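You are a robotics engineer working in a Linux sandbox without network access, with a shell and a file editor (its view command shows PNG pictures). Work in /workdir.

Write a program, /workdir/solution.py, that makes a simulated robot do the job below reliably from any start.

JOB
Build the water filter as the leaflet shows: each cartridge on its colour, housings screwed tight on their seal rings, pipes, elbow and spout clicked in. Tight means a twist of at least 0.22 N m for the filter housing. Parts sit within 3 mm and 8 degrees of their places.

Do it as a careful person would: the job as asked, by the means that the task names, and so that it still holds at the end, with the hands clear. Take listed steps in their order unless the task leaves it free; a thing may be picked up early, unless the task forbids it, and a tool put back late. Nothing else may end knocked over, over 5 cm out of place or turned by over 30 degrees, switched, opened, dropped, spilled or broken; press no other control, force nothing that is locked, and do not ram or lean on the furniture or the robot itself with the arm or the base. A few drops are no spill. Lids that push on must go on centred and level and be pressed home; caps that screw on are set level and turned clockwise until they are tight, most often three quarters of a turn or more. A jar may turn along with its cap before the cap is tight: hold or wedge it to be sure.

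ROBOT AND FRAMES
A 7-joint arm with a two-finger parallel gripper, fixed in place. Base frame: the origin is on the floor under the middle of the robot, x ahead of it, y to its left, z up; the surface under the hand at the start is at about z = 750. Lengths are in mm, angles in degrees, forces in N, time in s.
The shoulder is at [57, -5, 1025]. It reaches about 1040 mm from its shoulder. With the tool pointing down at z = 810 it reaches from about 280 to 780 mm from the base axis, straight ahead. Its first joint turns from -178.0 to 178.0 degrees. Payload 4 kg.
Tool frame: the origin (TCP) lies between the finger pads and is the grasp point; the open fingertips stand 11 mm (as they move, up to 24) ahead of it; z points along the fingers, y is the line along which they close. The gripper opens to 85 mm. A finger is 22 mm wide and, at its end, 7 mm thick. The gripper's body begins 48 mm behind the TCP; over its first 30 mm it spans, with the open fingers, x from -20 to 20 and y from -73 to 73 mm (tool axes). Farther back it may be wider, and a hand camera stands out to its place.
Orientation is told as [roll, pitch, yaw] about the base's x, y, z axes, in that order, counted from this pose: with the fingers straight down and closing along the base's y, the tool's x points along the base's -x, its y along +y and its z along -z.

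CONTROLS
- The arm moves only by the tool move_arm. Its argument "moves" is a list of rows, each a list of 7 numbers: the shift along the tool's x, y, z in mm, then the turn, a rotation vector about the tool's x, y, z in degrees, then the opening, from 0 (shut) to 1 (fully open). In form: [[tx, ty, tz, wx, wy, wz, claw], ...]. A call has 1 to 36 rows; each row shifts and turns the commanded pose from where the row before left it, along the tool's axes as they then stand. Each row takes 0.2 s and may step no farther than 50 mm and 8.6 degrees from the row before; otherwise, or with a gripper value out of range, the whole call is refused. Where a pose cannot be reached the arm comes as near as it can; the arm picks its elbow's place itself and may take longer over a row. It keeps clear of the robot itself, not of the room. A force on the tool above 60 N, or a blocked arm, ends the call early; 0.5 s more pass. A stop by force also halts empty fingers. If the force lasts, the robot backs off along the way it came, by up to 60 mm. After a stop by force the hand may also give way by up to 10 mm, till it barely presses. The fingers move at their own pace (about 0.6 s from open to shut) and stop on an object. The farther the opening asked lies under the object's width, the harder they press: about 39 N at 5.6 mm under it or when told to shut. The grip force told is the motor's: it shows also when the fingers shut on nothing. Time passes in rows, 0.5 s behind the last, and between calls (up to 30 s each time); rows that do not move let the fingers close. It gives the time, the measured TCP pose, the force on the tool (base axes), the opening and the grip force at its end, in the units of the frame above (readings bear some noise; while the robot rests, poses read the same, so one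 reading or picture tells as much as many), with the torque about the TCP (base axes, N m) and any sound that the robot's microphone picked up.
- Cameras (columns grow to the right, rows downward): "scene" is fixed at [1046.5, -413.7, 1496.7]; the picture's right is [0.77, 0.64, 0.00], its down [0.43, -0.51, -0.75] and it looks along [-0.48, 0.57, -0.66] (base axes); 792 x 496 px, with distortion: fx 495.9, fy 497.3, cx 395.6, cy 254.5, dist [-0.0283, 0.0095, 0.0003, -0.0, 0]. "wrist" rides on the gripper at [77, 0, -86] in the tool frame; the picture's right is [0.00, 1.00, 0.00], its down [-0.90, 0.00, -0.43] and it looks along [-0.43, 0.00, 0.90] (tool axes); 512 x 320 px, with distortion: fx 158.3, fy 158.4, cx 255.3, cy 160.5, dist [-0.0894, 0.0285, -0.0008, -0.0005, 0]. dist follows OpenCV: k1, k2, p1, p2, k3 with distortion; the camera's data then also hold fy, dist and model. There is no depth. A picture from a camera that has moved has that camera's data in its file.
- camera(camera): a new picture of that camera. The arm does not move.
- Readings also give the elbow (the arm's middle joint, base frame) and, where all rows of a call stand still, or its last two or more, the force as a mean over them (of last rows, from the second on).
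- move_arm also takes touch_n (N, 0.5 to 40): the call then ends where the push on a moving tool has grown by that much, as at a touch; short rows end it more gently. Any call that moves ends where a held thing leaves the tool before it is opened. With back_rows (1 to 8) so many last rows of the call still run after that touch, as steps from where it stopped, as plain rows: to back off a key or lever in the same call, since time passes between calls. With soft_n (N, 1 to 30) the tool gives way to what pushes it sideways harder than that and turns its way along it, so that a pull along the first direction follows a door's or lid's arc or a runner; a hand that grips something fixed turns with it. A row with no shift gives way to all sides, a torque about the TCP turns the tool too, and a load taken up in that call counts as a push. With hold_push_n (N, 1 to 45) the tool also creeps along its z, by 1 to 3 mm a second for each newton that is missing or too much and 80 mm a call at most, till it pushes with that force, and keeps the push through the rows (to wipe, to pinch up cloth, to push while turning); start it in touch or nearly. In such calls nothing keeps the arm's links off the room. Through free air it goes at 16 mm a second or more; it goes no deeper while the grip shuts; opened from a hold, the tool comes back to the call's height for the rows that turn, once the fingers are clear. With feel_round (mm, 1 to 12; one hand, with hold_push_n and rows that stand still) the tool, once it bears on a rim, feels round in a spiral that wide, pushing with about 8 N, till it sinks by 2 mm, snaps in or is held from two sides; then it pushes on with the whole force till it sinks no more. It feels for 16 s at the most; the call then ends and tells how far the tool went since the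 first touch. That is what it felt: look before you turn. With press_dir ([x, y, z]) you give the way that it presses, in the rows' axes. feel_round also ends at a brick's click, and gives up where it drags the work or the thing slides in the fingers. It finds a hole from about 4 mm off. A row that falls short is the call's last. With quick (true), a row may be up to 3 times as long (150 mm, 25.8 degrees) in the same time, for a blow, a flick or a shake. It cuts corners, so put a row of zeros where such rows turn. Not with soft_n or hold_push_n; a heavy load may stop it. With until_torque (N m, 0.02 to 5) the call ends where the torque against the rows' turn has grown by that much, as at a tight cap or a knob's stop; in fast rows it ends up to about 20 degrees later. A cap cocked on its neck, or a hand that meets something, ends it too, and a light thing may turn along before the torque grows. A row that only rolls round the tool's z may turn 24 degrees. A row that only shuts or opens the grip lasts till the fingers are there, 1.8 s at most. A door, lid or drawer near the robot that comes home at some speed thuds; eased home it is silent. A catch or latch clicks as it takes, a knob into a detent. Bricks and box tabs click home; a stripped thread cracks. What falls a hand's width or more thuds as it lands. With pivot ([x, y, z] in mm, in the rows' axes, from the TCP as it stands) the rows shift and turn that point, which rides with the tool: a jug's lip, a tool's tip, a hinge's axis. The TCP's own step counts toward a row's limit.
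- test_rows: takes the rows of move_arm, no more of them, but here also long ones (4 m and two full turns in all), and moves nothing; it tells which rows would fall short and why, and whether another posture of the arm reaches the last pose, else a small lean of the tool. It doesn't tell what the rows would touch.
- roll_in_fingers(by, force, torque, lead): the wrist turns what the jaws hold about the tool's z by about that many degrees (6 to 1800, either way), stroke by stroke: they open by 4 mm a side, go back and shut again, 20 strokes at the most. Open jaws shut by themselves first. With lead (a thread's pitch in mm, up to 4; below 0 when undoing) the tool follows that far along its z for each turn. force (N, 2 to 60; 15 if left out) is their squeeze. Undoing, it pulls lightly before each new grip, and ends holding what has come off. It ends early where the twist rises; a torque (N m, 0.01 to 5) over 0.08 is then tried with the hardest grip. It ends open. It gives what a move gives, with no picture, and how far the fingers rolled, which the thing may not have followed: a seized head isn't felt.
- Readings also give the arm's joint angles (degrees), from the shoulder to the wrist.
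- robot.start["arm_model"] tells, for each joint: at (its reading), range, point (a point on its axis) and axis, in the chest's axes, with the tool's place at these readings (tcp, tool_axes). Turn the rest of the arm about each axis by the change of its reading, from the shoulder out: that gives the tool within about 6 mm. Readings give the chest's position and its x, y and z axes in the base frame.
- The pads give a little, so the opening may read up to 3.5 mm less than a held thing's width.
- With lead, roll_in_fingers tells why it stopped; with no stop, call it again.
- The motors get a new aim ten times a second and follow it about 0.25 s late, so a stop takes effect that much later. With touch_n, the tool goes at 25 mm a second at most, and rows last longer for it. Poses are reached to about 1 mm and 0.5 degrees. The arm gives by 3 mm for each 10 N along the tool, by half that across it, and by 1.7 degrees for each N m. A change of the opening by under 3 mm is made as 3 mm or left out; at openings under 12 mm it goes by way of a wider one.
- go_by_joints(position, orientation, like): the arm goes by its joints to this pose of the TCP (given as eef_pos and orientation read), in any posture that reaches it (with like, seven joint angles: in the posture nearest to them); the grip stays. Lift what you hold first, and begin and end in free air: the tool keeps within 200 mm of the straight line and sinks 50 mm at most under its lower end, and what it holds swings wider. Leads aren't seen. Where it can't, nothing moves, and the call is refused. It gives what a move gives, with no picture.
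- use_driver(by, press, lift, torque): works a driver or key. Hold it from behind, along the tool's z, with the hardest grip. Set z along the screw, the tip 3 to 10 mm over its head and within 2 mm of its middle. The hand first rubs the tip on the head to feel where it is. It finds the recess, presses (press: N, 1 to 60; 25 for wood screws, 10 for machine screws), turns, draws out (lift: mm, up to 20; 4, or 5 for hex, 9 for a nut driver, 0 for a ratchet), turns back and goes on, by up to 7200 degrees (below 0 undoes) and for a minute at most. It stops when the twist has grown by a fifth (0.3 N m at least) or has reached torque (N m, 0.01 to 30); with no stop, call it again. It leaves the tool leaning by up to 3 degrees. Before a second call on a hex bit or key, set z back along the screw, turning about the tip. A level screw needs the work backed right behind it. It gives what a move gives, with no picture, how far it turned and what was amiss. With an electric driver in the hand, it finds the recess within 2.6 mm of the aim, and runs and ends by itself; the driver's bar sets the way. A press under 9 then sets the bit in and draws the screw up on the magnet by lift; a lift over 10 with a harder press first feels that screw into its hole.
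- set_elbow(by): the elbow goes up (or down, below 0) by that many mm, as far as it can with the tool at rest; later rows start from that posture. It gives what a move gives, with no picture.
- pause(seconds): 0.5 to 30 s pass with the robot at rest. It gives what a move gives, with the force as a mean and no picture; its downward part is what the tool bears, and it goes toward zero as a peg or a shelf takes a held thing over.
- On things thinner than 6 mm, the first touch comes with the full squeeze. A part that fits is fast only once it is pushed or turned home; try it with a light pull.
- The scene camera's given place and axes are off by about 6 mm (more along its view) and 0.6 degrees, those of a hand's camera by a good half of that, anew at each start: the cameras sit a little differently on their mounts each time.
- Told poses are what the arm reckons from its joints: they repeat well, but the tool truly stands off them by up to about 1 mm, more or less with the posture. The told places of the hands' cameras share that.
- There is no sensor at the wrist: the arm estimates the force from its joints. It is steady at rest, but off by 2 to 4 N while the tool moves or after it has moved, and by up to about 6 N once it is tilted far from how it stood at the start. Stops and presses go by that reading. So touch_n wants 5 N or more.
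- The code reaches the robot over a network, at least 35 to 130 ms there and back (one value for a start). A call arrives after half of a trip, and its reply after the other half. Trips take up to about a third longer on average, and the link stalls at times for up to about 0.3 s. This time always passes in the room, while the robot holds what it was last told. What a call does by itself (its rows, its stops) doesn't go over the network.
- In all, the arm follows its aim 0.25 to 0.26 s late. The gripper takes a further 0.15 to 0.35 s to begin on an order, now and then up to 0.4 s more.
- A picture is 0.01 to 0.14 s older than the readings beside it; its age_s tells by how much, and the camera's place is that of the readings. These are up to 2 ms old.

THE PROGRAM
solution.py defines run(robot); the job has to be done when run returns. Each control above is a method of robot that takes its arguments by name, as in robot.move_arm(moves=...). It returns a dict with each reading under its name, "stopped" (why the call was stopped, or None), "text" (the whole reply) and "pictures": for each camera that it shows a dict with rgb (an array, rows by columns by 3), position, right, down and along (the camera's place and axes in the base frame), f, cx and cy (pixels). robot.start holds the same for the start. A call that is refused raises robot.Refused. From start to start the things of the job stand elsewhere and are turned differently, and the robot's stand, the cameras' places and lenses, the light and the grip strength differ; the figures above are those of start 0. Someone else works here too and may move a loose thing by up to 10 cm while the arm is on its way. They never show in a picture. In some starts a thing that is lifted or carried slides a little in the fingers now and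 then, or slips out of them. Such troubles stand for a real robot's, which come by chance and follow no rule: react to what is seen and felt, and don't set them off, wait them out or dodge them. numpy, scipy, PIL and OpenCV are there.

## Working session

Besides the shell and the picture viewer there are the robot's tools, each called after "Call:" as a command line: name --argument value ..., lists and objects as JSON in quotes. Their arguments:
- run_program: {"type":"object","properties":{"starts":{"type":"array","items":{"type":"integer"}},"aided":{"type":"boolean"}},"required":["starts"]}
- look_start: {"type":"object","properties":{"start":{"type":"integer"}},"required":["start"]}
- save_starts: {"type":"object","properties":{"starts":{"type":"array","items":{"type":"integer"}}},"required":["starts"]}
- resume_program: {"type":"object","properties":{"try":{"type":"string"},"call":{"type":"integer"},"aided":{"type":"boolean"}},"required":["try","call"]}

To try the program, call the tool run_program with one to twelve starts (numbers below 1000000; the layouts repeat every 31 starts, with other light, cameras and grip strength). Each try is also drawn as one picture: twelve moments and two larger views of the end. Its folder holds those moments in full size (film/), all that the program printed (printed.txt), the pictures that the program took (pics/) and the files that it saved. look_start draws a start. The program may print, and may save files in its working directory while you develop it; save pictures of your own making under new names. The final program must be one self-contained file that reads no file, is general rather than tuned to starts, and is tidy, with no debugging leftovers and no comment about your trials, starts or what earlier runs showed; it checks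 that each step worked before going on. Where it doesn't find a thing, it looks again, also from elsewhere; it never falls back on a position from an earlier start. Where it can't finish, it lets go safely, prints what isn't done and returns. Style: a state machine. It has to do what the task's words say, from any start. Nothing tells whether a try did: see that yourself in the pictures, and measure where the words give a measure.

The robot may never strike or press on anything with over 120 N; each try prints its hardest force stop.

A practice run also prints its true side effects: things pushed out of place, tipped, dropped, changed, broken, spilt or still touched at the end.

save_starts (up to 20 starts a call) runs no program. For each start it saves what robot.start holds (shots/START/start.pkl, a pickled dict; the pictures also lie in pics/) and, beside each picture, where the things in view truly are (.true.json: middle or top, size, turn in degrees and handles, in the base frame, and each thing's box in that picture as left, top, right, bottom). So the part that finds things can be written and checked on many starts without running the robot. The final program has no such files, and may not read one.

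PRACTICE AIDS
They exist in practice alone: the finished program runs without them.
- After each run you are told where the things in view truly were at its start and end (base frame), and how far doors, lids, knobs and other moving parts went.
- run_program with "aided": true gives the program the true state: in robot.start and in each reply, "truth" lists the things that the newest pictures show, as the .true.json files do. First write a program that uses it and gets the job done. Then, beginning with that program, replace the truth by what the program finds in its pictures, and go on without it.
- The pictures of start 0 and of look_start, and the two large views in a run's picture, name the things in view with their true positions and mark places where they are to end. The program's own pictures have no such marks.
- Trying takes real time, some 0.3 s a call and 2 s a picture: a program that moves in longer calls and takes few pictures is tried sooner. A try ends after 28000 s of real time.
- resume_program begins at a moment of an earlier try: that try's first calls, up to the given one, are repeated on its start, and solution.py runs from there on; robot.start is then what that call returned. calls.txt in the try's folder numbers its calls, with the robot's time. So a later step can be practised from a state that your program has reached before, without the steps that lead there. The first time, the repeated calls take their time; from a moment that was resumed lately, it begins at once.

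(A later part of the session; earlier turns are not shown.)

Call:
run_program --starts '[249,251,253,254,258,262,264,268,269,270,272,274]'

```text
start 249: the program ran to its end; ended at 1778 s after 1055 calls; force stops 0; side effects: none; picture: runs/035_start249/film.png
truly, at the start (base frame, mm): filter base middle [658.0, 359.0, 781.0], turned 133.0 degrees; seal ring middle [423.0, 366.0, 766.0], turned -47.0 degrees; sediment cartridge middle [443.0, 665.0, 805.0], turned 174.0 degrees; seal ring middle [488.0, 297.0, 766.0], turned -47.0 degrees; carbon cartridge middle [360.0, 470.0, 805.0], turned 25.0 degrees; seal ring middle [553.0, 228.0, 766.0], turned -47.0 degrees; mineral cartridge middle [239.0, 522.0, 805.0], turned 74.0 degrees; filter housing middle [902.0, 332.0, 813.0], turned -168.0 degrees; filter housing middle [781.0, 154.0, 818.0], turned -27.0 degrees; filter housing middle [667.0, 122.0, 818.0], turned 179.0 degrees; link pipe middle [502.0, 521.0, 773.0], turned -40.0 degrees; link pipe middle [330.0, 663.0, 771.0], turned 3.0 degrees; inlet elbow middle [350.0, 400.0, 763.0], turned 125.0 degrees; filter spout middle [855.0, 238.0, 763.0], turned 5.0 degrees
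truly, at the end (base frame, mm): filter base middle [656.0, 358.0, 781.0], turned 132.0 degrees; seal ring middle [640.0, 343.0, 793.0], turned -57.0 degrees; sediment cartridge middle [696.0, 280.0, 841.0], turned 135.0 degrees; seal ring middle [583.0, 406.0, 793.0], turned -59.0 degrees; carbon cartridge middle [640.0, 344.0, 841.0], turned -6.0 degrees; seal ring middle [697.0, 279.0, 793.0], turned -117.0 degrees; mineral cartridge middle [583.0, 405.0, 841.0], turned 59.0 degrees; filter housing middle [583.0, 406.0, 859.0], turned 169.0 degrees; filter housing middle [640.0, 343.0, 859.0], turned -19.0 degrees; filter housing middle [697.0, 280.0, 859.0], turned -165.0 degrees; link pipe middle [716.0, 354.0, 812.0], turned -48.0 degrees; link pipe middle [659.0, 417.0, 811.0], turned -48.0 degrees; inlet elbow middle [783.0, 280.0, 811.0], turned 131.0 degrees; filter spout middle [616.0, 498.0, 865.0], turned 131.0 degrees; filter kit tray middle [552.0, 357.0, 770.0], turned -47.0 degrees; filter leaflet middle [772.0, 608.0, 883.0], turned -38.0 degrees
done 13 t=1778 real=2014 12:PICK: a move ended early: stopped in row 3: the force on the tool changed by as much as wa | 12:PICK: the fingers closed to 0 mm, not on the spout | 13:The water filter is built.

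start 251: the program ran to its end; ended at 1374 s after 902 calls; force stops 0; side effects: none; picture: runs/035_start251/film.png
truly, at the start (base frame, mm): filter base middle [643.0, 210.0, 781.0], turned -44.0 degrees; seal ring middle [472.0, 170.0, 766.0], turned -44.0 degrees; sediment cartridge middle [434.0, 416.0, 805.0], turned -81.0 degrees; seal ring middle [540.0, 104.0, 766.0], turned -44.0 degrees; carbon cartridge middle [432.0, 303.0, 805.0], turned -31.0 degrees; seal ring middle [608.0, 38.0, 766.0], turned -44.0 degrees; mineral cartridge middle [341.0, 324.0, 805.0], turned 66.0 degrees; filter housing middle [810.0, 84.0, 818.0], turned -102.0 degrees; filter housing middle [834.0, -45.0, 818.0], turned -44.0 degrees; filter housing middle [755.0, -75.0, 818.0], turned 115.0 degrees; link pipe middle [588.0, 534.0, 768.0], turned -174.0 degrees; link pipe middle [443.0, 559.0, 764.0], turned 133.0 degrees; inlet elbow middle [396.0, 164.0, 765.0], turned 119.0 degrees; filter spout middle [856.0, 13.0, 763.0], turned -13.0 degrees; filter kit tray middle [601.0, 167.0, 770.0], turned -44.0 degrees
truly, at the end (base frame, mm): filter base middle [642.0, 210.0, 781.0], turned -45.0 degrees; seal ring middle [718.0, 166.0, 793.0], turned -81.0 degrees; sediment cartridge middle [596.0, 285.0, 841.0], turned -93.0 degrees; seal ring middle [658.0, 226.0, 793.0], turned -75.0 degrees; carbon cartridge middle [658.0, 226.0, 841.0], turned -61.0 degrees; seal ring middle [597.0, 285.0, 793.0], turned -67.0 degrees; mineral cartridge middle [717.0, 167.0, 841.0], turned 22.0 degrees; filter housing middle [718.0, 166.0, 859.0], turned -98.0 degrees; filter housing middle [658.0, 226.0, 859.0], turned -38.0 degrees; filter housing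 middle [597.0, 286.0, 859.0], turned 150.0 degrees; link pipe middle [582.0, 210.0, 812.0], turned 135.0 degrees; link pipe middle [643.0, 151.0, 812.0], turned -45.0 degrees; inlet elbow middle [511.0, 280.0, 811.0], turned -45.0 degrees; filter spout middle [691.0, 71.0, 864.0], turned -43.0 degrees; filter kit tray middle [601.0, 167.0, 770.0], turned -44.0 degrees; filter leaflet middle [865.0, 315.0, 883.0], turned -46.0 degrees
done 13 t=1374 real=1704 13:The water filter is built.

start 253: the program ran to its end; ended at 2583 s after 1677 calls; force stops 0; side effects: none; picture: runs/035_start253/film.png
truly, at the start (base frame, mm): filter base middle [482.0, 334.0, 781.0], turned -45.0 degrees; seal ring middle [310.0, 297.0, 766.0], turned -45.0 degrees; sediment cartridge middle [260.0, 400.0, 805.0], turned -43.0 degrees; seal ring middle [377.0, 230.0, 766.0], turned -45.0 degrees; carbon cartridge middle [212.0, 554.0, 805.0], turned 153.0 degrees; seal ring middle [444.0, 163.0, 766.0], turned -45.0 degrees; mineral cartridge middle [169.0, 456.0, 805.0], turned -131.0 degrees; filter housing middle [712.0, 192.0, 818.0], turned 130.0 degrees; filter housing middle [587.0, 45.0, 818.0], turned 159.0 degrees; filter housing middle [509.0, 99.0, 818.0], turned 128.0 degrees; link pipe middle [362.0, 532.0, 775.0], turned -45.0 degrees; link pipe middle [186.0, 272.0, 758.0], turned 112.0 degrees; inlet elbow middle [304.0, 632.0, 765.0], turned -41.0 degrees; filter spout middle [740.0, 133.0, 828.0], turned -45.0 degrees; filter kit tray middle [439.0, 292.0, 770.0], turned -45.0 degrees
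truly, at the end (base frame, mm): filter base middle [481.0, 334.0, 781.0], turned -45.0 degrees; seal ring middle [497.0, 349.0, 793.0], turned -75.0 degrees; sediment cartridge middle [436.0, 410.0, 841.0], turned -61.0 degrees; carbon cartridge middle [497.0, 350.0, 841.0], turned 116.0 degrees; seal ring middle [437.0, 410.0, 793.0], turned -18.0 degrees; filter housing middle [437.0, 410.0, 859.0], turned -168.0 degrees; filter housing middle [497.0, 350.0, 859.0], turned 151.0 degrees; link pipe middle [421.0, 335.0, 811.0], turned -45.0 degrees; link pipe middle [481.0, 275.0, 812.0], turned 135.0 degrees; inlet elbow middle [351.0, 406.0, 811.0], turned -46.0 degrees
done 12 t=2582 real=2998 12:SEAT: a move ended early: stopped in row 3: the force on the tool changed by as much as wa | 12:RECOVER: a move ended early: stopped in row 1: the force on the tool changed by as much as | 12:SEAT: a move ended early: stopped in row 2: the force on the tool changed by as much as wa | 12:RECOVER: a move ended early: stopped in row 1: the force on the tool changed by as much as | 12:LOCATE: a spout is no longer where it was | 12:LOCATE: a spout is no longer where it was | 12:LOCATE: a spout is no longer where it was | 12:LOCATE: a spout is no longer where it was | 12:LOCATE: a spout is no longer where it was | 12:LOCATE: a spout is no longer where it was | 12:LOCATE: a spout is no longer where it was | 12:Not done: spout

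start 254: the program ran to its end; ended at 1760 s after 1303 calls; force stops 0; side effects: none; picture: runs/035_start254/film.png
truly, at the start (base frame, mm): filter base middle [568.0, 299.0, 781.0], turned -45.0 degrees; seal ring middle [396.0, 262.0, 766.0], turned -45.0 degrees; sediment cartridge middle [376.0, 382.0, 805.0], turned 161.0 degrees; seal ring middle [463.0, 194.0, 766.0], turned -45.0 degrees; carbon cartridge middle [327.0, 468.0, 805.0], turned 122.0 degrees; seal ring middle [530.0, 127.0, 766.0], turned -45.0 degrees; mineral cartridge middle [236.0, 358.0, 805.0], turned -78.0 degrees; filter housing middle [778.0, 177.0, 818.0], turned -164.0 degrees; filter housing middle [703.0, 120.0, 818.0], turned -143.0 degrees; filter housing middle [694.0, -21.0, 818.0], turned 63.0 degrees; link pipe middle [402.0, 493.0, 773.0], turned -142.0 degrees; link pipe middle [276.0, 540.0, 771.0], turned 180.0 degrees; inlet elbow middle [350.0, 584.0, 766.0], turned 55.0 degrees; filter spout middle [790.0, 175.0, 767.0], turned -139.0 degrees; filter kit tray middle [525.0, 257.0, 770.0], turned -45.0 degrees
truly, at the end (base frame, mm): filter base middle [432.0, 324.0, 787.0], turned 3.0 degrees; seal ring middle [430.0, 345.0, 800.0], turned -27.0 degrees; sediment cartridge middle [345.0, 340.0, 845.0], turned -155.0 degrees; seal ring middle [515.0, 349.0, 802.0], turned 1.0 degrees; carbon cartridge middle [428.0, 354.0, 850.0], turned 138.0 degrees; seal ring middle [345.0, 341.0, 797.0], turned -28.0 degrees; mineral cartridge middle [512.0, 357.0, 852.0], turned -65.0 degrees; filter housing middle [583.0, 169.0, 797.0], turned -162.0 degrees; filter housing middle [518.0, 176.0, 818.0], turned -130.0 degrees; filter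 housing middle [344.0, 339.0, 863.0], turned 150.0 degrees; link pipe middle [476.0, 283.0, 817.0], turned 3.0 degrees; link pipe middle [391.0, 279.0, 815.0], turned -177.0 degrees; inlet elbow middle [291.0, 274.0, 812.0], turned 2.0 degrees; filter spout middle [592.0, 242.0, 761.0], turned 147.0 degrees; filter kit tray middle [304.0, 321.0, 770.0], turned -41.0 degrees
done 9 t=1760 real=1987 9:CARRY: the housing slipped out of the fingers | 9:SURVEY: a move ended early: out of reach | 9:SURVEY: a move ended early: out of reach | 9:SURVEY: a move ended early: out of reach | 9:CHECK: the housing is not in its seat | 9:CHECK: the housing is not in its seat | 9:CHECK: the housing is not in its seat | 9:SURVEY: a move ended early: out of reach | 9:LOCATE: a housing is no longer where it was | 9:SEAT: the base is no longer where it was | 9:SURVEY: a move ended early: out of reach | 9:Not done: housing, housing, housing, spout

start 258: the program ran to its end; ended at 1753 s after 1131 calls; force stops 0; side effects: none; picture: runs/035_start258/film.png
truly, at the start (base frame, mm): filter base middle [568.0, 228.0, 781.0], turned -45.0 degrees; seal ring middle [396.0, 191.0, 766.0], turned -45.0 degrees; sediment cartridge middle [346.0, 286.0, 805.0], turned 59.0 degrees; seal ring middle [463.0, 124.0, 766.0], turned -45.0 degrees; carbon cartridge middle [251.0, 390.0, 805.0], turned -156.0 degrees; seal ring middle [530.0, 57.0, 766.0], turned -45.0 degrees; mineral cartridge middle [187.0, 334.0, 805.0], turned -92.0 degrees; filter housing middle [742.0, 117.0, 818.0], turned -143.0 degrees; filter housing middle [732.0, -18.0, 818.0], turned 57.0 degrees; filter housing middle [576.0, -16.0, 818.0], turned 62.0 degrees; link pipe middle [399.0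, 433.0, 773.0], turned -82.0 degrees; link pipe middle [385.0, 525.0, 773.0], turned -51.0 degrees; inlet elbow middle [303.0, 238.0, 763.0], turned 74.0 degrees; filter spout middle [849.0, 104.0, 765.0], turned -152.0 degrees; filter kit tray middle [525.0, 186.0, 770.0], turned -45.0 degrees; filter leaflet middle [701.0, 426.0, 883.0], turned -47.0 degrees
truly, at the end (base frame, mm): filter base middle [568.0, 229.0, 781.0], turned -45.0 degrees; seal ring middle [524.0, 304.0, 793.0], turned -79.0 degrees; sediment cartridge middle [522.0, 304.0, 841.0], turned 39.0 degrees; seal ring middle [643.0, 185.0, 793.0], turned -68.0 degrees; carbon cartridge middle [583.0, 245.0, 841.0], turned 177.0 degrees; seal ring middle [583.0, 243.0, 793.0], turned -66.0 degrees; mineral cartridge middle [644.0, 185.0, 841.0], turned -136.0 degrees; filter housing middle [643.0, 184.0, 859.0], turned -154.0 degrees; filter housing middle [583.0, 244.0, 859.0], turned 85.0 degrees; filter housing middle [523.0, 305.0, 859.0], turned 87.0 degrees; link pipe middle [568.0, 169.0, 812.0], turned -45.0 degrees; link pipe middle [508.0, 230.0, 812.0], turned -45.0 degrees; inlet elbow middle [437.0, 301.0, 811.0], turned -46.0 degrees; filter spout middle [614.0, 89.0, 867.0], turned -45.0 degrees; filter kit tray middle [525.0, 186.0, 770.0], turned -45.0 degrees; filter leaflet middle [701.0, 426.0, 883.0], turned -47.0 degrees
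done 13 t=1752 real=1995 12:CARRY: the spout slipped out of the fingers | 12:CARRY: the spout slipped out of the fingers | 12:SWIVEL: a move ended early: stopped in row 6: the force on the tool changed by as much as  | 13:The water filter is built.

start 262: the program ran to its end; ended at 1437 s after 971 calls; force stops 0; side effects: none; picture: runs/035_start262/film.png
truly, at the start (base frame, mm): filter base middle [568.0, 370.0, 781.0], turned -45.0 degrees; seal ring middle [396.0, 332.0, 766.0], turned -45.0 degrees; sediment cartridge middle [334.0, 559.0, 805.0], turned -149.0 degrees; seal ring middle [463.0, 265.0, 766.0], turned -45.0 degrees; carbon cartridge middle [285.0, 518.0, 805.0], turned -75.0 degrees; seal ring middle [530.0, 198.0, 766.0], turned -45.0 degrees; mineral cartridge middle [243.0, 476.0, 805.0], turned -45.0 degrees; filter housing middle [781.0, 206.0, 818.0], turned -46.0 degrees; filter housing middle [692.0, 146.0, 818.0], turned -33.0 degrees; filter housing middle [615.0, 58.0, 818.0], turned 73.0 degrees; link pipe middle [424.0, 602.0, 773.0], turned -148.0 degrees; link pipe middle [290.0, 346.0, 767.0], turned 12.0 degrees; inlet elbow middle [126.0, 537.0, 758.0], turned -99.0 degrees; filter spout middle [844.0, 151.0, 764.0], turned -87.0 degrees; filter kit tray middle [525.0, 327.0, 770.0], turned -45.0 degrees
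truly, at the end (base frame, mm): filter base middle [569.0, 370.0, 781.0], turned -45.0 degrees; seal ring middle [583.0, 386.0, 793.0], turned -47.0 degrees; sediment cartridge middle [525.0, 447.0, 841.0], turned -171.0 degrees; seal ring middle [643.0, 326.0, 793.0], turned -47.0 degrees; carbon cartridge middle [585.0, 386.0, 841.0], turned -115.0 degrees; seal ring middle [525.0, 446.0, 793.0], turned -22.0 degrees; mineral cartridge middle [645.0, 326.0, 841.0], turned -84.0 degrees; filter housing middle [644.0, 326.0, 859.0], turned -32.0 degrees; filter housing middle [524.0, 446.0, 859.0], turned 1.0 degrees; filter housing middle [584.0, 386.0, 859.0], turned 86.0 degrees; link pipe middle [509.0, 371.0, 812.0], turned 135.0 degrees; link pipe middle [569.0, 311.0, 811.0], turned -45.0 degrees; inlet elbow middle [439.0, 442.0, 811.0], turned -46.0 degrees; filter spout middle [617.0, 231.0, 865.0], turned -44.0 degrees; filter kit tray middle [526.0, 328.0, 770.0], turned -45.0 degrees; filter leaflet middle [764.0, 534.0, 883.0], turned -49.0 degrees
done 13 t=1437 real=1717 13:The water filter is built.

start 264: the program ran to its end; ended at 1487 s after 986 calls; force stops 0; side effects: none; picture: runs/035_start264/film.png
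truly, at the start (base frame, mm): filter base middle [639.0, 299.0, 781.0], turned -45.0 degrees; seal ring middle [467.0, 262.0, 766.0], turned -45.0 degrees; sediment cartridge middle [445.0, 344.0, 805.0], turned 47.0 degrees; seal ring middle [534.0, 194.0, 766.0], turned -45.0 degrees; carbon cartridge middle [406.0, 485.0, 805.0], turned 131.0 degrees; seal ring middle [601.0, 127.0, 766.0], turned -45.0 degrees; mineral cartridge middle [359.0, 323.0, 805.0], turned 130.0 degrees; filter housing middle [796.0, 132.0, 818.0], turned 165.0 degrees; filter housing middle [735.0, -54.0, 818.0], turned 30.0 degrees; filter housing middle [709.0, 66.0, 818.0], turned -112.0 degrees; link pipe middle [571.0, 588.0, 768.0], turned 3.0 degrees; link pipe middle [264.0, 350.0, 771.0], turned 41.0 degrees; inlet elbow middle [364.0, 569.0, 765.0], turned 93.0 degrees; filter spout middle [899.0, 76.0, 763.0], turned -102.0 degrees; filter kit tray middle [596.0, 257.0, 770.0], turned -45.0 degrees
truly, at the end (base frame, mm): filter base middle [637.0, 298.0, 781.0], turned -45.0 degrees; seal ring middle [713.0, 253.0, 793.0], turned -116.0 degrees; sediment cartridge middle [593.0, 373.0, 841.0], turned 28.0 degrees; seal ring middle [652.0, 314.0, 793.0], turned -52.0 degrees; carbon cartridge middle [653.0, 313.0, 841.0], turned 103.0 degrees; seal ring middle [593.0, 375.0, 793.0], turned -67.0 degrees; mineral cartridge middle [713.0, 253.0, 841.0], turned 88.0 degrees; filter housing middle [713.0, 254.0, 859.0], turned 164.0 degrees; filter housing middle [653.0, 314.0, 859.0], turned 67.0 degrees; filter housing middle [593.0, 374.0, 859.0], turned -97.0 degrees; link pipe middle [637.0, 239.0, 811.0], turned -45.0 degrees; link pipe middle [577.0, 299.0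, 812.0], turned -45.0 degrees; inlet elbow middle [507.0, 370.0, 812.0], turned -46.0 degrees; filter spout middle [683.0, 158.0, 864.0], turned -45.0 degrees; filter kit tray middle [596.0, 256.0, 770.0], turned -45.0 degrees; filter leaflet middle [820.0, 450.0, 883.0], turned -45.0 degrees
done 13 t=1487 real=1763 8:CARRY: the mineral cartridge slipped out of the fingers | 13:The water filter is built.

start 268: the program ran to its end; ended at 1701 s after 1141 calls; force stops 0; side effects: none; picture: runs/035_start268/film.png
truly, at the start (base frame, mm): filter base middle [518.0, 343.0, 781.0], turned -45.0 degrees; seal ring middle [346.0, 306.0, 766.0], turned -45.0 degrees; sediment cartridge middle [214.0, 463.0, 805.0], turned 138.0 degrees; seal ring middle [413.0, 239.0, 766.0], turned -45.0 degrees; carbon cartridge middle [281.0, 394.0, 805.0], turned -56.0 degrees; seal ring middle [480.0, 172.0, 766.0], turned -45.0 degrees; mineral cartridge middle [320.0, 456.0, 805.0], turned 17.0 degrees; filter housing middle [862.0, 305.0, 813.0], turned 136.0 degrees; filter housing middle [567.0, 124.0, 818.0], turned 126.0 degrees; filter housing middle [619.0, 43.0, 818.0], turned 114.0 degrees; link pipe middle [398.0, 542.0, 775.0], turned -45.0 degrees; link pipe middle [203.0, 550.0, 771.0], turned -100.0 degrees; inlet elbow middle [300.0, 659.0, 763.0], turned -145.0 degrees; filter spout middle [702.0, 68.0, 763.0], turned -110.0 degrees; filter kit tray middle [476.0, 301.0, 770.0], turned -45.0 degrees
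truly, at the end (base frame, mm): filter base middle [519.0, 344.0, 781.0], turned -45.0 degrees; seal ring middle [534.0, 359.0, 793.0], turned -67.0 degrees; sediment cartridge middle [476.0, 419.0, 841.0], turned 110.0 degrees; seal ring middle [594.0, 299.0, 793.0], turned -66.0 degrees; carbon cartridge middle [536.0, 359.0, 841.0], turned -85.0 degrees; seal ring middle [475.0, 420.0, 793.0], turned -29.0 degrees; mineral cartridge middle [596.0, 299.0, 841.0], turned -18.0 degrees; filter housing middle [595.0, 299.0, 859.0], turned 131.0 degrees; filter housing middle [535.0, 359.0, 859.0], turned 138.0 degrees; filter housing middle [475.0, 420.0, 859.0], turned 154.0 degrees; link pipe middle [460.0, 344.0, 812.0], turned -45.0 degrees; link pipe middle [520.0, 284.0, 811.0], turned 135.0 degrees; inlet elbow middle [389.0, 415.0, 812.0], turned -46.0 degrees; filter spout middle [567.0, 204.0, 865.0], turned -44.0 degrees; filter kit tray middle [476.0, 301.0, 770.0], turned -45.0 degrees; filter leaflet middle [657.0, 547.0, 883.0], turned -52.0 degrees
done 13 t=1700 real=1840 2:CARRY: the elbow slipped out of the fingers | 2:CARRY: the elbow slipped out of the fingers | 3:PICK: the seal ring slipped out of the fingers | 4:PICK: the seal ring slipped out of the fingers | 13:The water filter is built.

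start 269: the program ran to its end; ended at 1469 s after 954 calls; force stops 0; side effects: none; picture: runs/035_start269/film.png
truly, at the start (base frame, mm): filter base middle [568.0, 370.0, 781.0], turned -45.0 degrees; seal ring middle [396.0, 332.0, 766.0], turned -45.0 degrees; sediment cartridge middle [376.0, 468.0, 805.0], turned 124.0 degrees; seal ring middle [463.0, 265.0, 766.0], turned -45.0 degrees; carbon cartridge middle [415.0, 613.0, 805.0], turned -36.0 degrees; seal ring middle [530.0, 198.0, 766.0], turned -45.0 degrees; mineral cartridge middle [267.0, 498.0, 805.0], turned 53.0 degrees; filter housing middle [764.0, 260.0, 818.0], turned 69.0 degrees; filter housing middle [752.0, 95.0, 818.0], turned -101.0 degrees; filter housing middle [633.0, 132.0, 818.0], turned 9.0 degrees; link pipe middle [398.0, 535.0, 774.0], turned -65.0 degrees; link pipe middle [329.0, 341.0, 773.0], turned -144.0 degrees; inlet elbow middle [298.0, 382.0, 763.0], turned -39.0 degrees; filter spout middle [863.0, 117.0, 762.0], turned 84.0 degrees; filter kit tray middle [525.0, 327.0, 770.0], turned -45.0 degrees
truly, at the end (base frame, mm): filter base middle [568.0, 371.0, 781.0], turned -45.0 degrees; seal ring middle [583.0, 388.0, 793.0], turned -76.0 degrees; sediment cartridge middle [523.0, 448.0, 841.0], turned 114.0 degrees; seal ring middle [643.0, 326.0, 793.0], turned -51.0 degrees; carbon cartridge middle [583.0, 388.0, 841.0], turned -67.0 degrees; seal ring middle [523.0, 447.0, 793.0], turned -31.0 degrees; mineral cartridge middle [644.0, 327.0, 841.0], turned 24.0 degrees; filter housing middle [643.0, 326.0, 859.0], turned 69.0 degrees; filter housing middle [583.0, 387.0, 859.0], turned -83.0 degrees; filter housing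 middle [524.0, 447.0, 859.0], turned 41.0 degrees; link pipe middle [508.0, 372.0, 812.0], turned -45.0 degrees; link pipe middle [568.0, 312.0, 811.0], turned 135.0 degrees; inlet elbow middle [438.0, 443.0, 811.0], turned -46.0 degrees; filter spout middle [615.0, 232.0, 865.0], turned -45.0 degrees; filter kit tray middle [525.0, 328.0, 770.0], turned -45.0 degrees; filter leaflet middle [714.0, 580.0, 883.0], turned -39.0 degrees
done 13 t=1468 real=1901 13:The water filter is built.

start 270: the program ran to its end; ended at 1444 s after 1094 calls; force stops 0; side effects: filter cartridge3 on the floor; picture: runs/035_start270/film.png
truly, at the start (base frame, mm): filter base middle [639.0, 370.0, 781.0], turned -45.0 degrees; seal ring middle [467.0, 332.0, 766.0], turned -45.0 degrees; sediment cartridge middle [438.0, 581.0, 805.0], turned -86.0 degrees; seal ring middle [534.0, 265.0, 766.0], turned -45.0 degrees; carbon cartridge middle [407.0, 512.0, 805.0], turned -176.0 degrees; seal ring middle [601.0, 198.0, 766.0], turned -45.0 degrees; mineral cartridge middle [267.0, 480.0, 805.0], turned 169.0 degrees; filter housing middle [839.0, 202.0, 818.0], turned -163.0 degrees; filter housing middle [700.0, 51.0, 818.0], turned -9.0 degrees; filter housing middle [747.0, 151.0, 818.0], turned -118.0 degrees; link pipe middle [547.0, 551.0, 773.0], turned 70.0 degrees; link pipe middle [456.0, 463.0, 773.0], turned 89.0 degrees; inlet elbow middle [296.0, 376.0, 758.0], turned -57.0 degrees; filter spout middle [924.0, 241.0, 767.0], turned -141.0 degrees; filter kit tray middle [596.0, 327.0, 770.0], turned -45.0 degrees
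truly, at the end (base frame, mm): filter base middle [638.0, 370.0, 781.0], turned -45.0 degrees; seal ring middle [593.0, 445.0, 793.0], turned -23.0 degrees; sediment cartridge middle [593.0, 445.0, 841.0], turned -100.0 degrees; seal ring middle [715.0, 325.0, 793.0], turned 21.0 degrees; carbon cartridge middle [654.0, 384.0, 841.0], turned 160.0 degrees; seal ring middle [653.0, 386.0, 793.0], turned -9.0 degrees; mineral cartridge middle [146.0, 277.0, 20.0], turned 158.0 degrees; filter housing middle [839.0, 202.0, 818.0], turned -163.0 degrees; filter housing middle [700.0, 51.0, 818.0], turned -9.0 degrees; filter housing middle [747.0, 151.0, 818.0], turned -118.0 degrees; link pipe middle [639.0, 310.0, 811.0], turned -45.0 degrees; link pipe middle [578.0, 370.0, 811.0], turned 135.0 degrees; inlet elbow middle [508.0, 441.0, 811.0], turned -45.0 degrees; filter spout middle [924.0, 240.0, 762.0], turned -144.0 degrees
done 8 t=1444 real=1494 1:CARRY: the pipe slipped out of the fingers | 5:SEAT: a move ended early: out of reach | 8:CARRY: the mineral cartridge slipped out of the fingers | 8:SURVEY: no mineral cartridge is found | 8:SURVEY: no mineral cartridge is found | 8:SURVEY: no mineral cartridge is found | 8:SURVEY: no mineral cartridge is found | 8:Not done: mineral cartridge, housing, housing, housing, spout

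start 272: the program ran to its end; ended at 1518 s after 1029 calls; force stops 0; side effects: none; picture: runs/035_start272/film.png
truly, at the start (base frame, mm): filter base middle [656.0, 281.0, 781.0], turned -45.0 degrees; seal ring middle [484.0, 244.0, 766.0], turned -45.0 degrees; sediment cartridge middle [326.0, 375.0, 805.0], turned -43.0 degrees; seal ring middle [551.0, 177.0, 766.0], turned -45.0 degrees; carbon cartridge middle [387.0, 480.0, 805.0], turned -128.0 degrees; seal ring middle [618.0, 109.0, 766.0], turned -45.0 degrees; mineral cartridge middle [439.0, 393.0, 805.0], turned -160.0 degrees; filter housing middle [859.0, 160.0, 818.0], turned 118.0 degrees; filter housing middle [692.0, -20.0, 818.0], turned -157.0 degrees; filter housing middle [747.0, 63.0, 818.0], turned -142.0 degrees; link pipe middle [496.0, 460.0, 773.0], turned 120.0 degrees; link pipe middle [500.0, 580.0, 771.0], turned 9.0 degrees; inlet elbow middle [305.0, 465.0, 763.0], turned -144.0 degrees; filter spout middle [973.0, 36.0, 765.0], turned 119.0 degrees; filter kit tray middle [613.0, 239.0, 770.0], turned -45.0 degrees
truly, at the end (base frame, mm): filter base middle [656.0, 281.0, 781.0], turned -46.0 degrees; seal ring middle [671.0, 296.0, 793.0], turned -63.0 degrees; sediment cartridge middle [613.0, 357.0, 841.0], turned -67.0 degrees; seal ring middle [611.0, 357.0, 793.0], turned -61.0 degrees; carbon cartridge middle [672.0, 297.0, 841.0], turned -158.0 degrees; seal ring middle [731.0, 235.0, 793.0], turned -5.0 degrees; mineral cartridge middle [731.0, 237.0, 841.0], turned 178.0 degrees; filter housing middle [731.0, 236.0, 859.0], turned 109.0 degrees; filter housing middle [612.0, 357.0, 859.0], turned -138.0 degrees; filter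 housing middle [671.0, 296.0, 859.0], turned -125.0 degrees; link pipe middle [596.0, 282.0, 812.0], turned 134.0 degrees; link pipe middle [655.0, 221.0, 812.0], turned -46.0 degrees; inlet elbow middle [526.0, 353.0, 811.0], turned -45.0 degrees; filter spout middle [702.0, 142.0, 865.0], turned -46.0 degrees; filter kit tray middle [613.0, 239.0, 770.0], turned -45.0 degrees; filter leaflet middle [808.0, 490.0, 883.0], turned -57.0 degrees
done 13 t=1517 real=1906 13:The water filter is built.

start 274: the program ran to its end; ended at 1826 s after 1243 calls; force stops 0; side effects: none; picture: runs/035_start274/film.png
truly, at the start (base frame, mm): filter base middle [462.0, 334.0, 781.0], turned -45.0 degrees; seal ring middle [290.0, 297.0, 766.0], turned -45.0 degrees; sediment cartridge middle [193.0, 445.0, 805.0], turned 27.0 degrees; seal ring middle [357.0, 230.0, 766.0], turned -45.0 degrees; carbon cartridge middle [256.0, 465.0, 805.0], turned 140.0 degrees; seal ring middle [424.0, 163.0, 766.0], turned -45.0 degrees; mineral cartridge middle [211.0, 530.0, 805.0], turned 63.0 degrees; filter housing middle [660.0, 169.0, 818.0], turned 43.0 degrees; filter housing middle [581.0, 25.0, 818.0], turned -129.0 degrees; filter housing middle [535.0, 117.0, 818.0], turned -77.0 degrees; link pipe middle [320.0, 520.0, 773.0], turned 162.0 degrees; link pipe middle [115.0, 515.0, 765.0], turned 116.0 degrees; inlet elbow middle [132.0, 406.0, 763.0], turned -165.0 degrees; filter spout middle [754.0, 89.0, 769.0], turned 125.0 degrees; filter kit tray middle [419.0, 292.0, 770.0], turned -45.0 degrees
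truly, at the end (base frame, mm): filter base middle [460.0, 335.0, 781.0], turned -45.0 degrees; seal ring middle [416.0, 411.0, 793.0], turned -40.0 degrees; sediment cartridge middle [415.0, 410.0, 841.0], turned -7.0 degrees; seal ring middle [476.0, 350.0, 793.0], turned -68.0 degrees; carbon cartridge middle [475.0, 350.0, 841.0], turned 120.0 degrees; seal ring middle [535.0, 291.0, 793.0], turned -61.0 degrees; mineral cartridge middle [536.0, 291.0, 841.0], turned 34.0 degrees; filter housing middle [535.0, 290.0, 859.0], turned 42.0 degrees; filter housing middle [415.0, 411.0, 859.0], turned -93.0 degrees; filter housing middle [475.0, 351.0, 859.0], turned -54.0 degrees; link pipe middle [400.0, 335.0, 811.0], turned 135.0 degrees; link pipe middle [460.0, 275.0, 811.0], turned -45.0 degrees; inlet elbow middle [329.0, 406.0, 811.0], turned -46.0 degrees; filter spout middle [508.0, 195.0, 865.0], turned -43.0 degrees; filter kit tray middle [419.0, 292.0, 770.0], turned -45.0 degrees; filter leaflet middle [666.0, 500.0, 883.0], turned -42.0 degrees
done 13 t=1826 real=2118 0:FIND_KIT: the base is not found | 1:SEAT: the pipe does not go into its seat | 12:CARRY: the spout slipped out of the fingers | 13:The water filter is built.
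```

```bash
cd /workdir; ls runs | tail -15; cat dev/f.sh; wc -l src/*.py
```

```text
034_start27917
034_start27924
034_start27928
035_start249
035_start251
035_start253
035_start254
035_start258
035_start262
035_start264
035_start268
035_start269
035_start270
035_start272
035_start274
f () 
{ 
    awk -F'|' -v a=$2 -v b=$3 '$1>=a && $1<=b' runs/$1/log.txt | grep -v "view\|paus" | sed -e 's/stopped in row/STOP/' -e "s/{'touch_n': \([0-9]*\)}/t\1/" -e 's/   *\. / /' -e 's/; the commanded pose.*//' -e 's/the force on the tool changed by as much as was asked/touch/' -e 's/^\([0-9]*\)|[0-9]*/\1/' | cut -c1-${4:-130}
}
g(){ grep -v "   \. " /workdir/runs/$1/log.txt | awk -v a="$2" '$0~a{p=1} p' | awk '/view/{v=$3; next} {print "v" v, $0}' | grep -v "measure.*0.00/0\|search\| near\| base 0" | sed 's/ real [0-9]*//' | cut -c1-${4:-130} | head -${3:-60}; }
    98 src/a_head.py
   139 src/b_shape.py
    55 src/c_parts.py
   263 src/d_view.py
   106 src/d_w_search.py
    67 src/e_hand.py
   257 src/f_arm.py
   164 src/g_kinds.py
   266 src/h_scene.py
   312 src/i_plan.py
   108 src/j_move.py
   668 src/k_machine.py
  2503 total
```

```bash
cd /workdir; cat runs/035_start254/printed.txt | cut -c1-200 | head -60; ls runs/035_start254 runs/035_start254/film
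```

```text
done 9 t=1760 real=1987 9:CARRY: the housing slipped out of the fingers | 9:SURVEY: a move ended early: out of reach | 9:SURVEY: a move ended early: out of reach | 9:SURVEY: a move ended early: out of
runs/035_start254:
calls.txt
film
film.png
log.txt
pics
printed.txt
solution.py
v

runs/035_start254/film:
00_0s.png
01_47s.png
02_117s.png
03_168s.png
04_267s.png
05_419s.png
06_640s.png
07_831s.png
08_1031s.png
09_1206s.png
10_1487s.png
11_1760s.png
```

View /workdir/runs/035_start254/film.png

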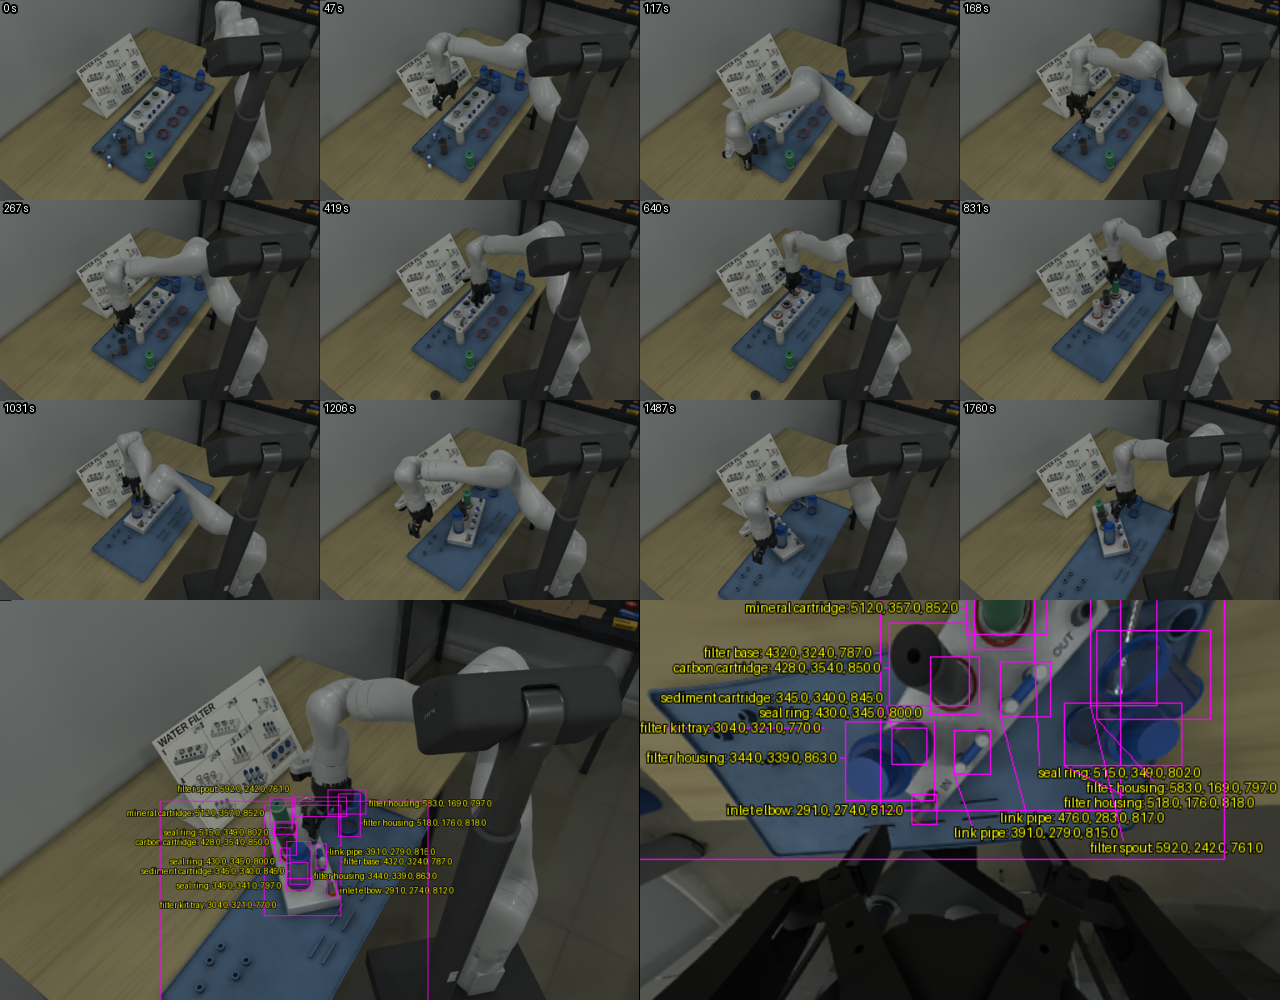

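```bash
cd /workdir; . dev/f.sh; cat runs/035_start254/printed.txt | cut -c1-900; grep -n "slipped" runs/035_start254/log.txt | cut -c1-200
```

```text
done 9 t=1760 real=1987 9:CARRY: the housing slipped out of the fingers | 9:SURVEY: a move ended early: out of reach | 9:SURVEY: a move ended early: out of reach | 9:SURVEY: a move ended early: out of reach | 9:CHECK: the housing is not in its seat | 9:CHECK: the housing is not in its seat | 9:CHECK: the housing is not in its seat | 9:SURVEY: a move ended early: out of reach | 9:LOCATE: a housing is no longer where it was | 9:SEAT: the base is no longer where it was | 9:SURVEY: a move ended early: out of reach | 9:Not done: housing, housing, housing, spout
1031:774|1114 PRINT CARRY: the housing slipped out of the fingers
```

```bash
cd /workdir; . dev/f.sh; sed -n '1005,1110p' runs/035_start254/log.txt | grep -v "view\|paus" | cut -c1-210
```

```text
759|1097    . move 5  p [536.9 287.4 912.8] F [-0.3 -1.4 -0.9] Mz -0.12 w 85.3   
761|1098  measure housing 0.75/198 moved [0.0 -0.1 -0.0] at [523.1 372.5 859.6] up [-0.0, 0.01, 1.0]
761|1098  search housing (np.True_,) ['0.00[548.5 323.1 818.3]', '0.00[526.1 304.9 823.9]', '0.00[580.0 314.1 819.9]', '0.00[527.5 329.1 818.3]']
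761|1098 PLAN 9 housing real 1284
761|1098  plan housing seat yaw -180 cost 0.0 w33 gc0.0 lean 0>0 r 641>642
761|1098 PICK 9 housing real 1284
762|1100    . move 1  p [536.9 287.4 912.6] F [-0.1 -1.8 -0.9] Mz -0.04 w 48.4   
763|1101    . move 1  p [536.9 287.4 921.5] F [0.6 -1.3 0.4] Mz -0.15 w 48.4   
764|1103    . move 6  p [521.7 371.9 977.0] F [1.2 -2.0 0.7] Mz -0.06 w 48.4   
766|1104  measure housing 0.80/249 moved [-0.2 0.1 0.1] at [522.9 372.6 859.7] up [-0.0, 0.01, 1.0]
766|1104  near 1.00/53 [-0.2 0.3 -0.3]
767|1106    . move 2 {'touch_n': 15} p [522.9 371.8 946.3] F [0.0 -1.7 1.1] Mz -0.02 w 48.4   
768|1107    . move 3 {'touch_n': 9} p [522.4 372.0 932.4] F [0.6 -1.9 1.4] Mz 0.08 w 48.4   
769|1109    . move 1  p [521.8 372.8 932.9] F [-1.1 -1.7 1.6] Mz 0.05 w 34.8   
770|1110    . move 2  p [521.8 372.8 932.9] F [-2.0 -1.7 1.6] Mz 0.03 w 34.8   
771|1111    . move 20 {'touch_n': 11} p [521.3 372.6 933.0] F [-0.7 0.6 1.0] Mz -0.08 w 34.8 stopped in row 4: the force on the tool changed by as much as was asked; the commanded pose now lies on the row's lin
771|1111 CARRY 9 housing real 1299
773|1112  inhand 0.83/60    [0.2 -0.1 0.3 0.6 -1.1 0.0]
774|1114    . move 5  p [523.1 372.3 1039.6] F [0.2 -1.4 -1.2] Mz -0.04 w 0.0 stopped in row 5: the held thing left the tool; the commanded pose is now the measured one thud 
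774|1114 PRINT CARRY: the housing slipped out of the fingers
774|1114 RECOVER 9 housing real 1308
775|1115    . move 3  p [523.1 372.4 1064.4] F [0.8 -3.5 -1.1] Mz -0.07 w 0.0   
775|1115 SURVEY 9 housing real 1310
776|1117    . move 1  p [523.0 371.5 1064.4] F [0.1 -3.4 -1.0] Mz -0.09 w 85.3   
777|1119    . move 9  p [210.3 413.6 962.3] F [-0.9 -1.7 0.4] Mz -0.04 w 85.3   
780|1122    . move 7  p [328.5 536.5 962.3] F [1.1 -1.3 -0.4] Mz 0.03 w 85.3   
783|1125    . move 6  p [444.3 421.8 962.9] F [0.8 -3.5 1.8] Mz -0.12 w 85.3   
786|1128    . move 6  p [322.7 300.7 962.1] F [-1.0 -2.7 0.4] Mz 0.00 w 85.3   
789|1131    . move 6  p [437.7 189.8 962.2] F [-0.4 -1.9 -0.7] Mz 0.01 w 85.3   
792|1134    . move 6  p [560.9 307.6 962.2] F [0.4 -2.3 -0.8] Mz -0.08 w 85.3   
795|1137    . move 5  p [678.3 195.9 961.9] F [-0.3 -1.7 0.5] Mz -0.04 w 85.3   
798|1140    . move 7  p [556.5 79.0 962.6] F [0.2 -3.0 0.0] Mz 0.06 w 85.3   
801|1143    . move 5  p [677.6 -35.9 961.8] F [-0.4 -3.3 0.8] Mz -0.01 w 85.3   
804|1146    . move 4  p [745.9 74.9 946.1] F [0.0 -2.7 0.6] Mz 0.00 w 85.3   
806|1147  base 0.04/181 [1.58, 0.0, -0.07, 0.01, 0.0, -0.63]
807|1153    . move 14  p [389.0 452.9 922.8] F [7.1 -6.1 1.1] Mz -0.03 w 85.3   
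810|1156    . move 6  p [494.6 326.8 922.2] F [-5.9 4.1 -0.5] Mz -0.07 w 85.5   
811|1157    . move 2  p [491.9 328.2 970.5] F [0.2 -1.2 -0.3] Mz -0.05 w 85.3   
812|1160    . go_b 0  p [502.5 319.8 973.9] F [-0.2 -1.6 0.0] Mz -0.07 w 85.3   
813|1161    . move 2  p [503.2 326.0 934.5] F [0.1 1.5 14.5] Mz -0.09 w 85.5   
813|1161 PRINT SURVEY: a move ended early: out of reach
813|1161 RECOVER 9 housing real 1366
814|1162    . move 4  p [503.1 325.3 960.2] F [0.3 -2.0 0.2] Mz -0.27 w 85.3   
814|1162 SURVEY 9 housing real 1369
815|1163    . move 1  p [503.0 325.3 959.7] F [0.5 -1.8 0.2] Mz -0.26 w 85.3   
816|1165    . move 8  p [210.5 414.3 963.1] F [-0.3 -1.4 -0.4] Mz -0.04 w 85.3   
819|1168    . move 6  p [328.7 536.6 961.6] F [0.0 -0.8 -1.3] Mz 0.02 w 85.3   
822|1170    . move 5  p [443.9 421.9 962.9] F [-0.9 -0.8 -0.7] Mz 0.05 w 85.3   
825|1174    . move 6  p [323.2 300.7 962.7] F [0.2 -1.2 -0.2] Mz -0.05 w 85.3   
828|1177    . move 4  p [437.5 191.9 961.9] F [-0.6 -1.6 0.0] Mz -0.03 w 85.3   
831|1180    . move 6  p [559.1 307.8 961.7] F [0.0 -3.0 -0.3] Mz -0.05 w 85.3   
834|1183    . move 5  p [678.1 194.1 960.6] F [-0.3 -2.7 -0.6] Mz -0.06 w 85.3   
837|1186    . move 7  p [557.4 78.6 960.8] F [0.6 -1.7 0.5] Mz -0.05 w 85.3   
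840|1189    . move 5  p [677.8 -34.8 962.3] F [-0.1 -1.3 0.0] Mz -0.14 w 85.3   
843|1192    . move 4  p [745.5 74.7 946.7] F [-0.2 -2.6 0.3] Mz 0.03 w 85.3   
845|1193  base 0.05/245 [-6.03, 1.59, -1.03, -0.03, 0.11, -0.47]
846|1199    . move 13  p [397.7 395.2 927.0] F [14.7 -8.5 -1.6] Mz 0.10 w 85.5   
```

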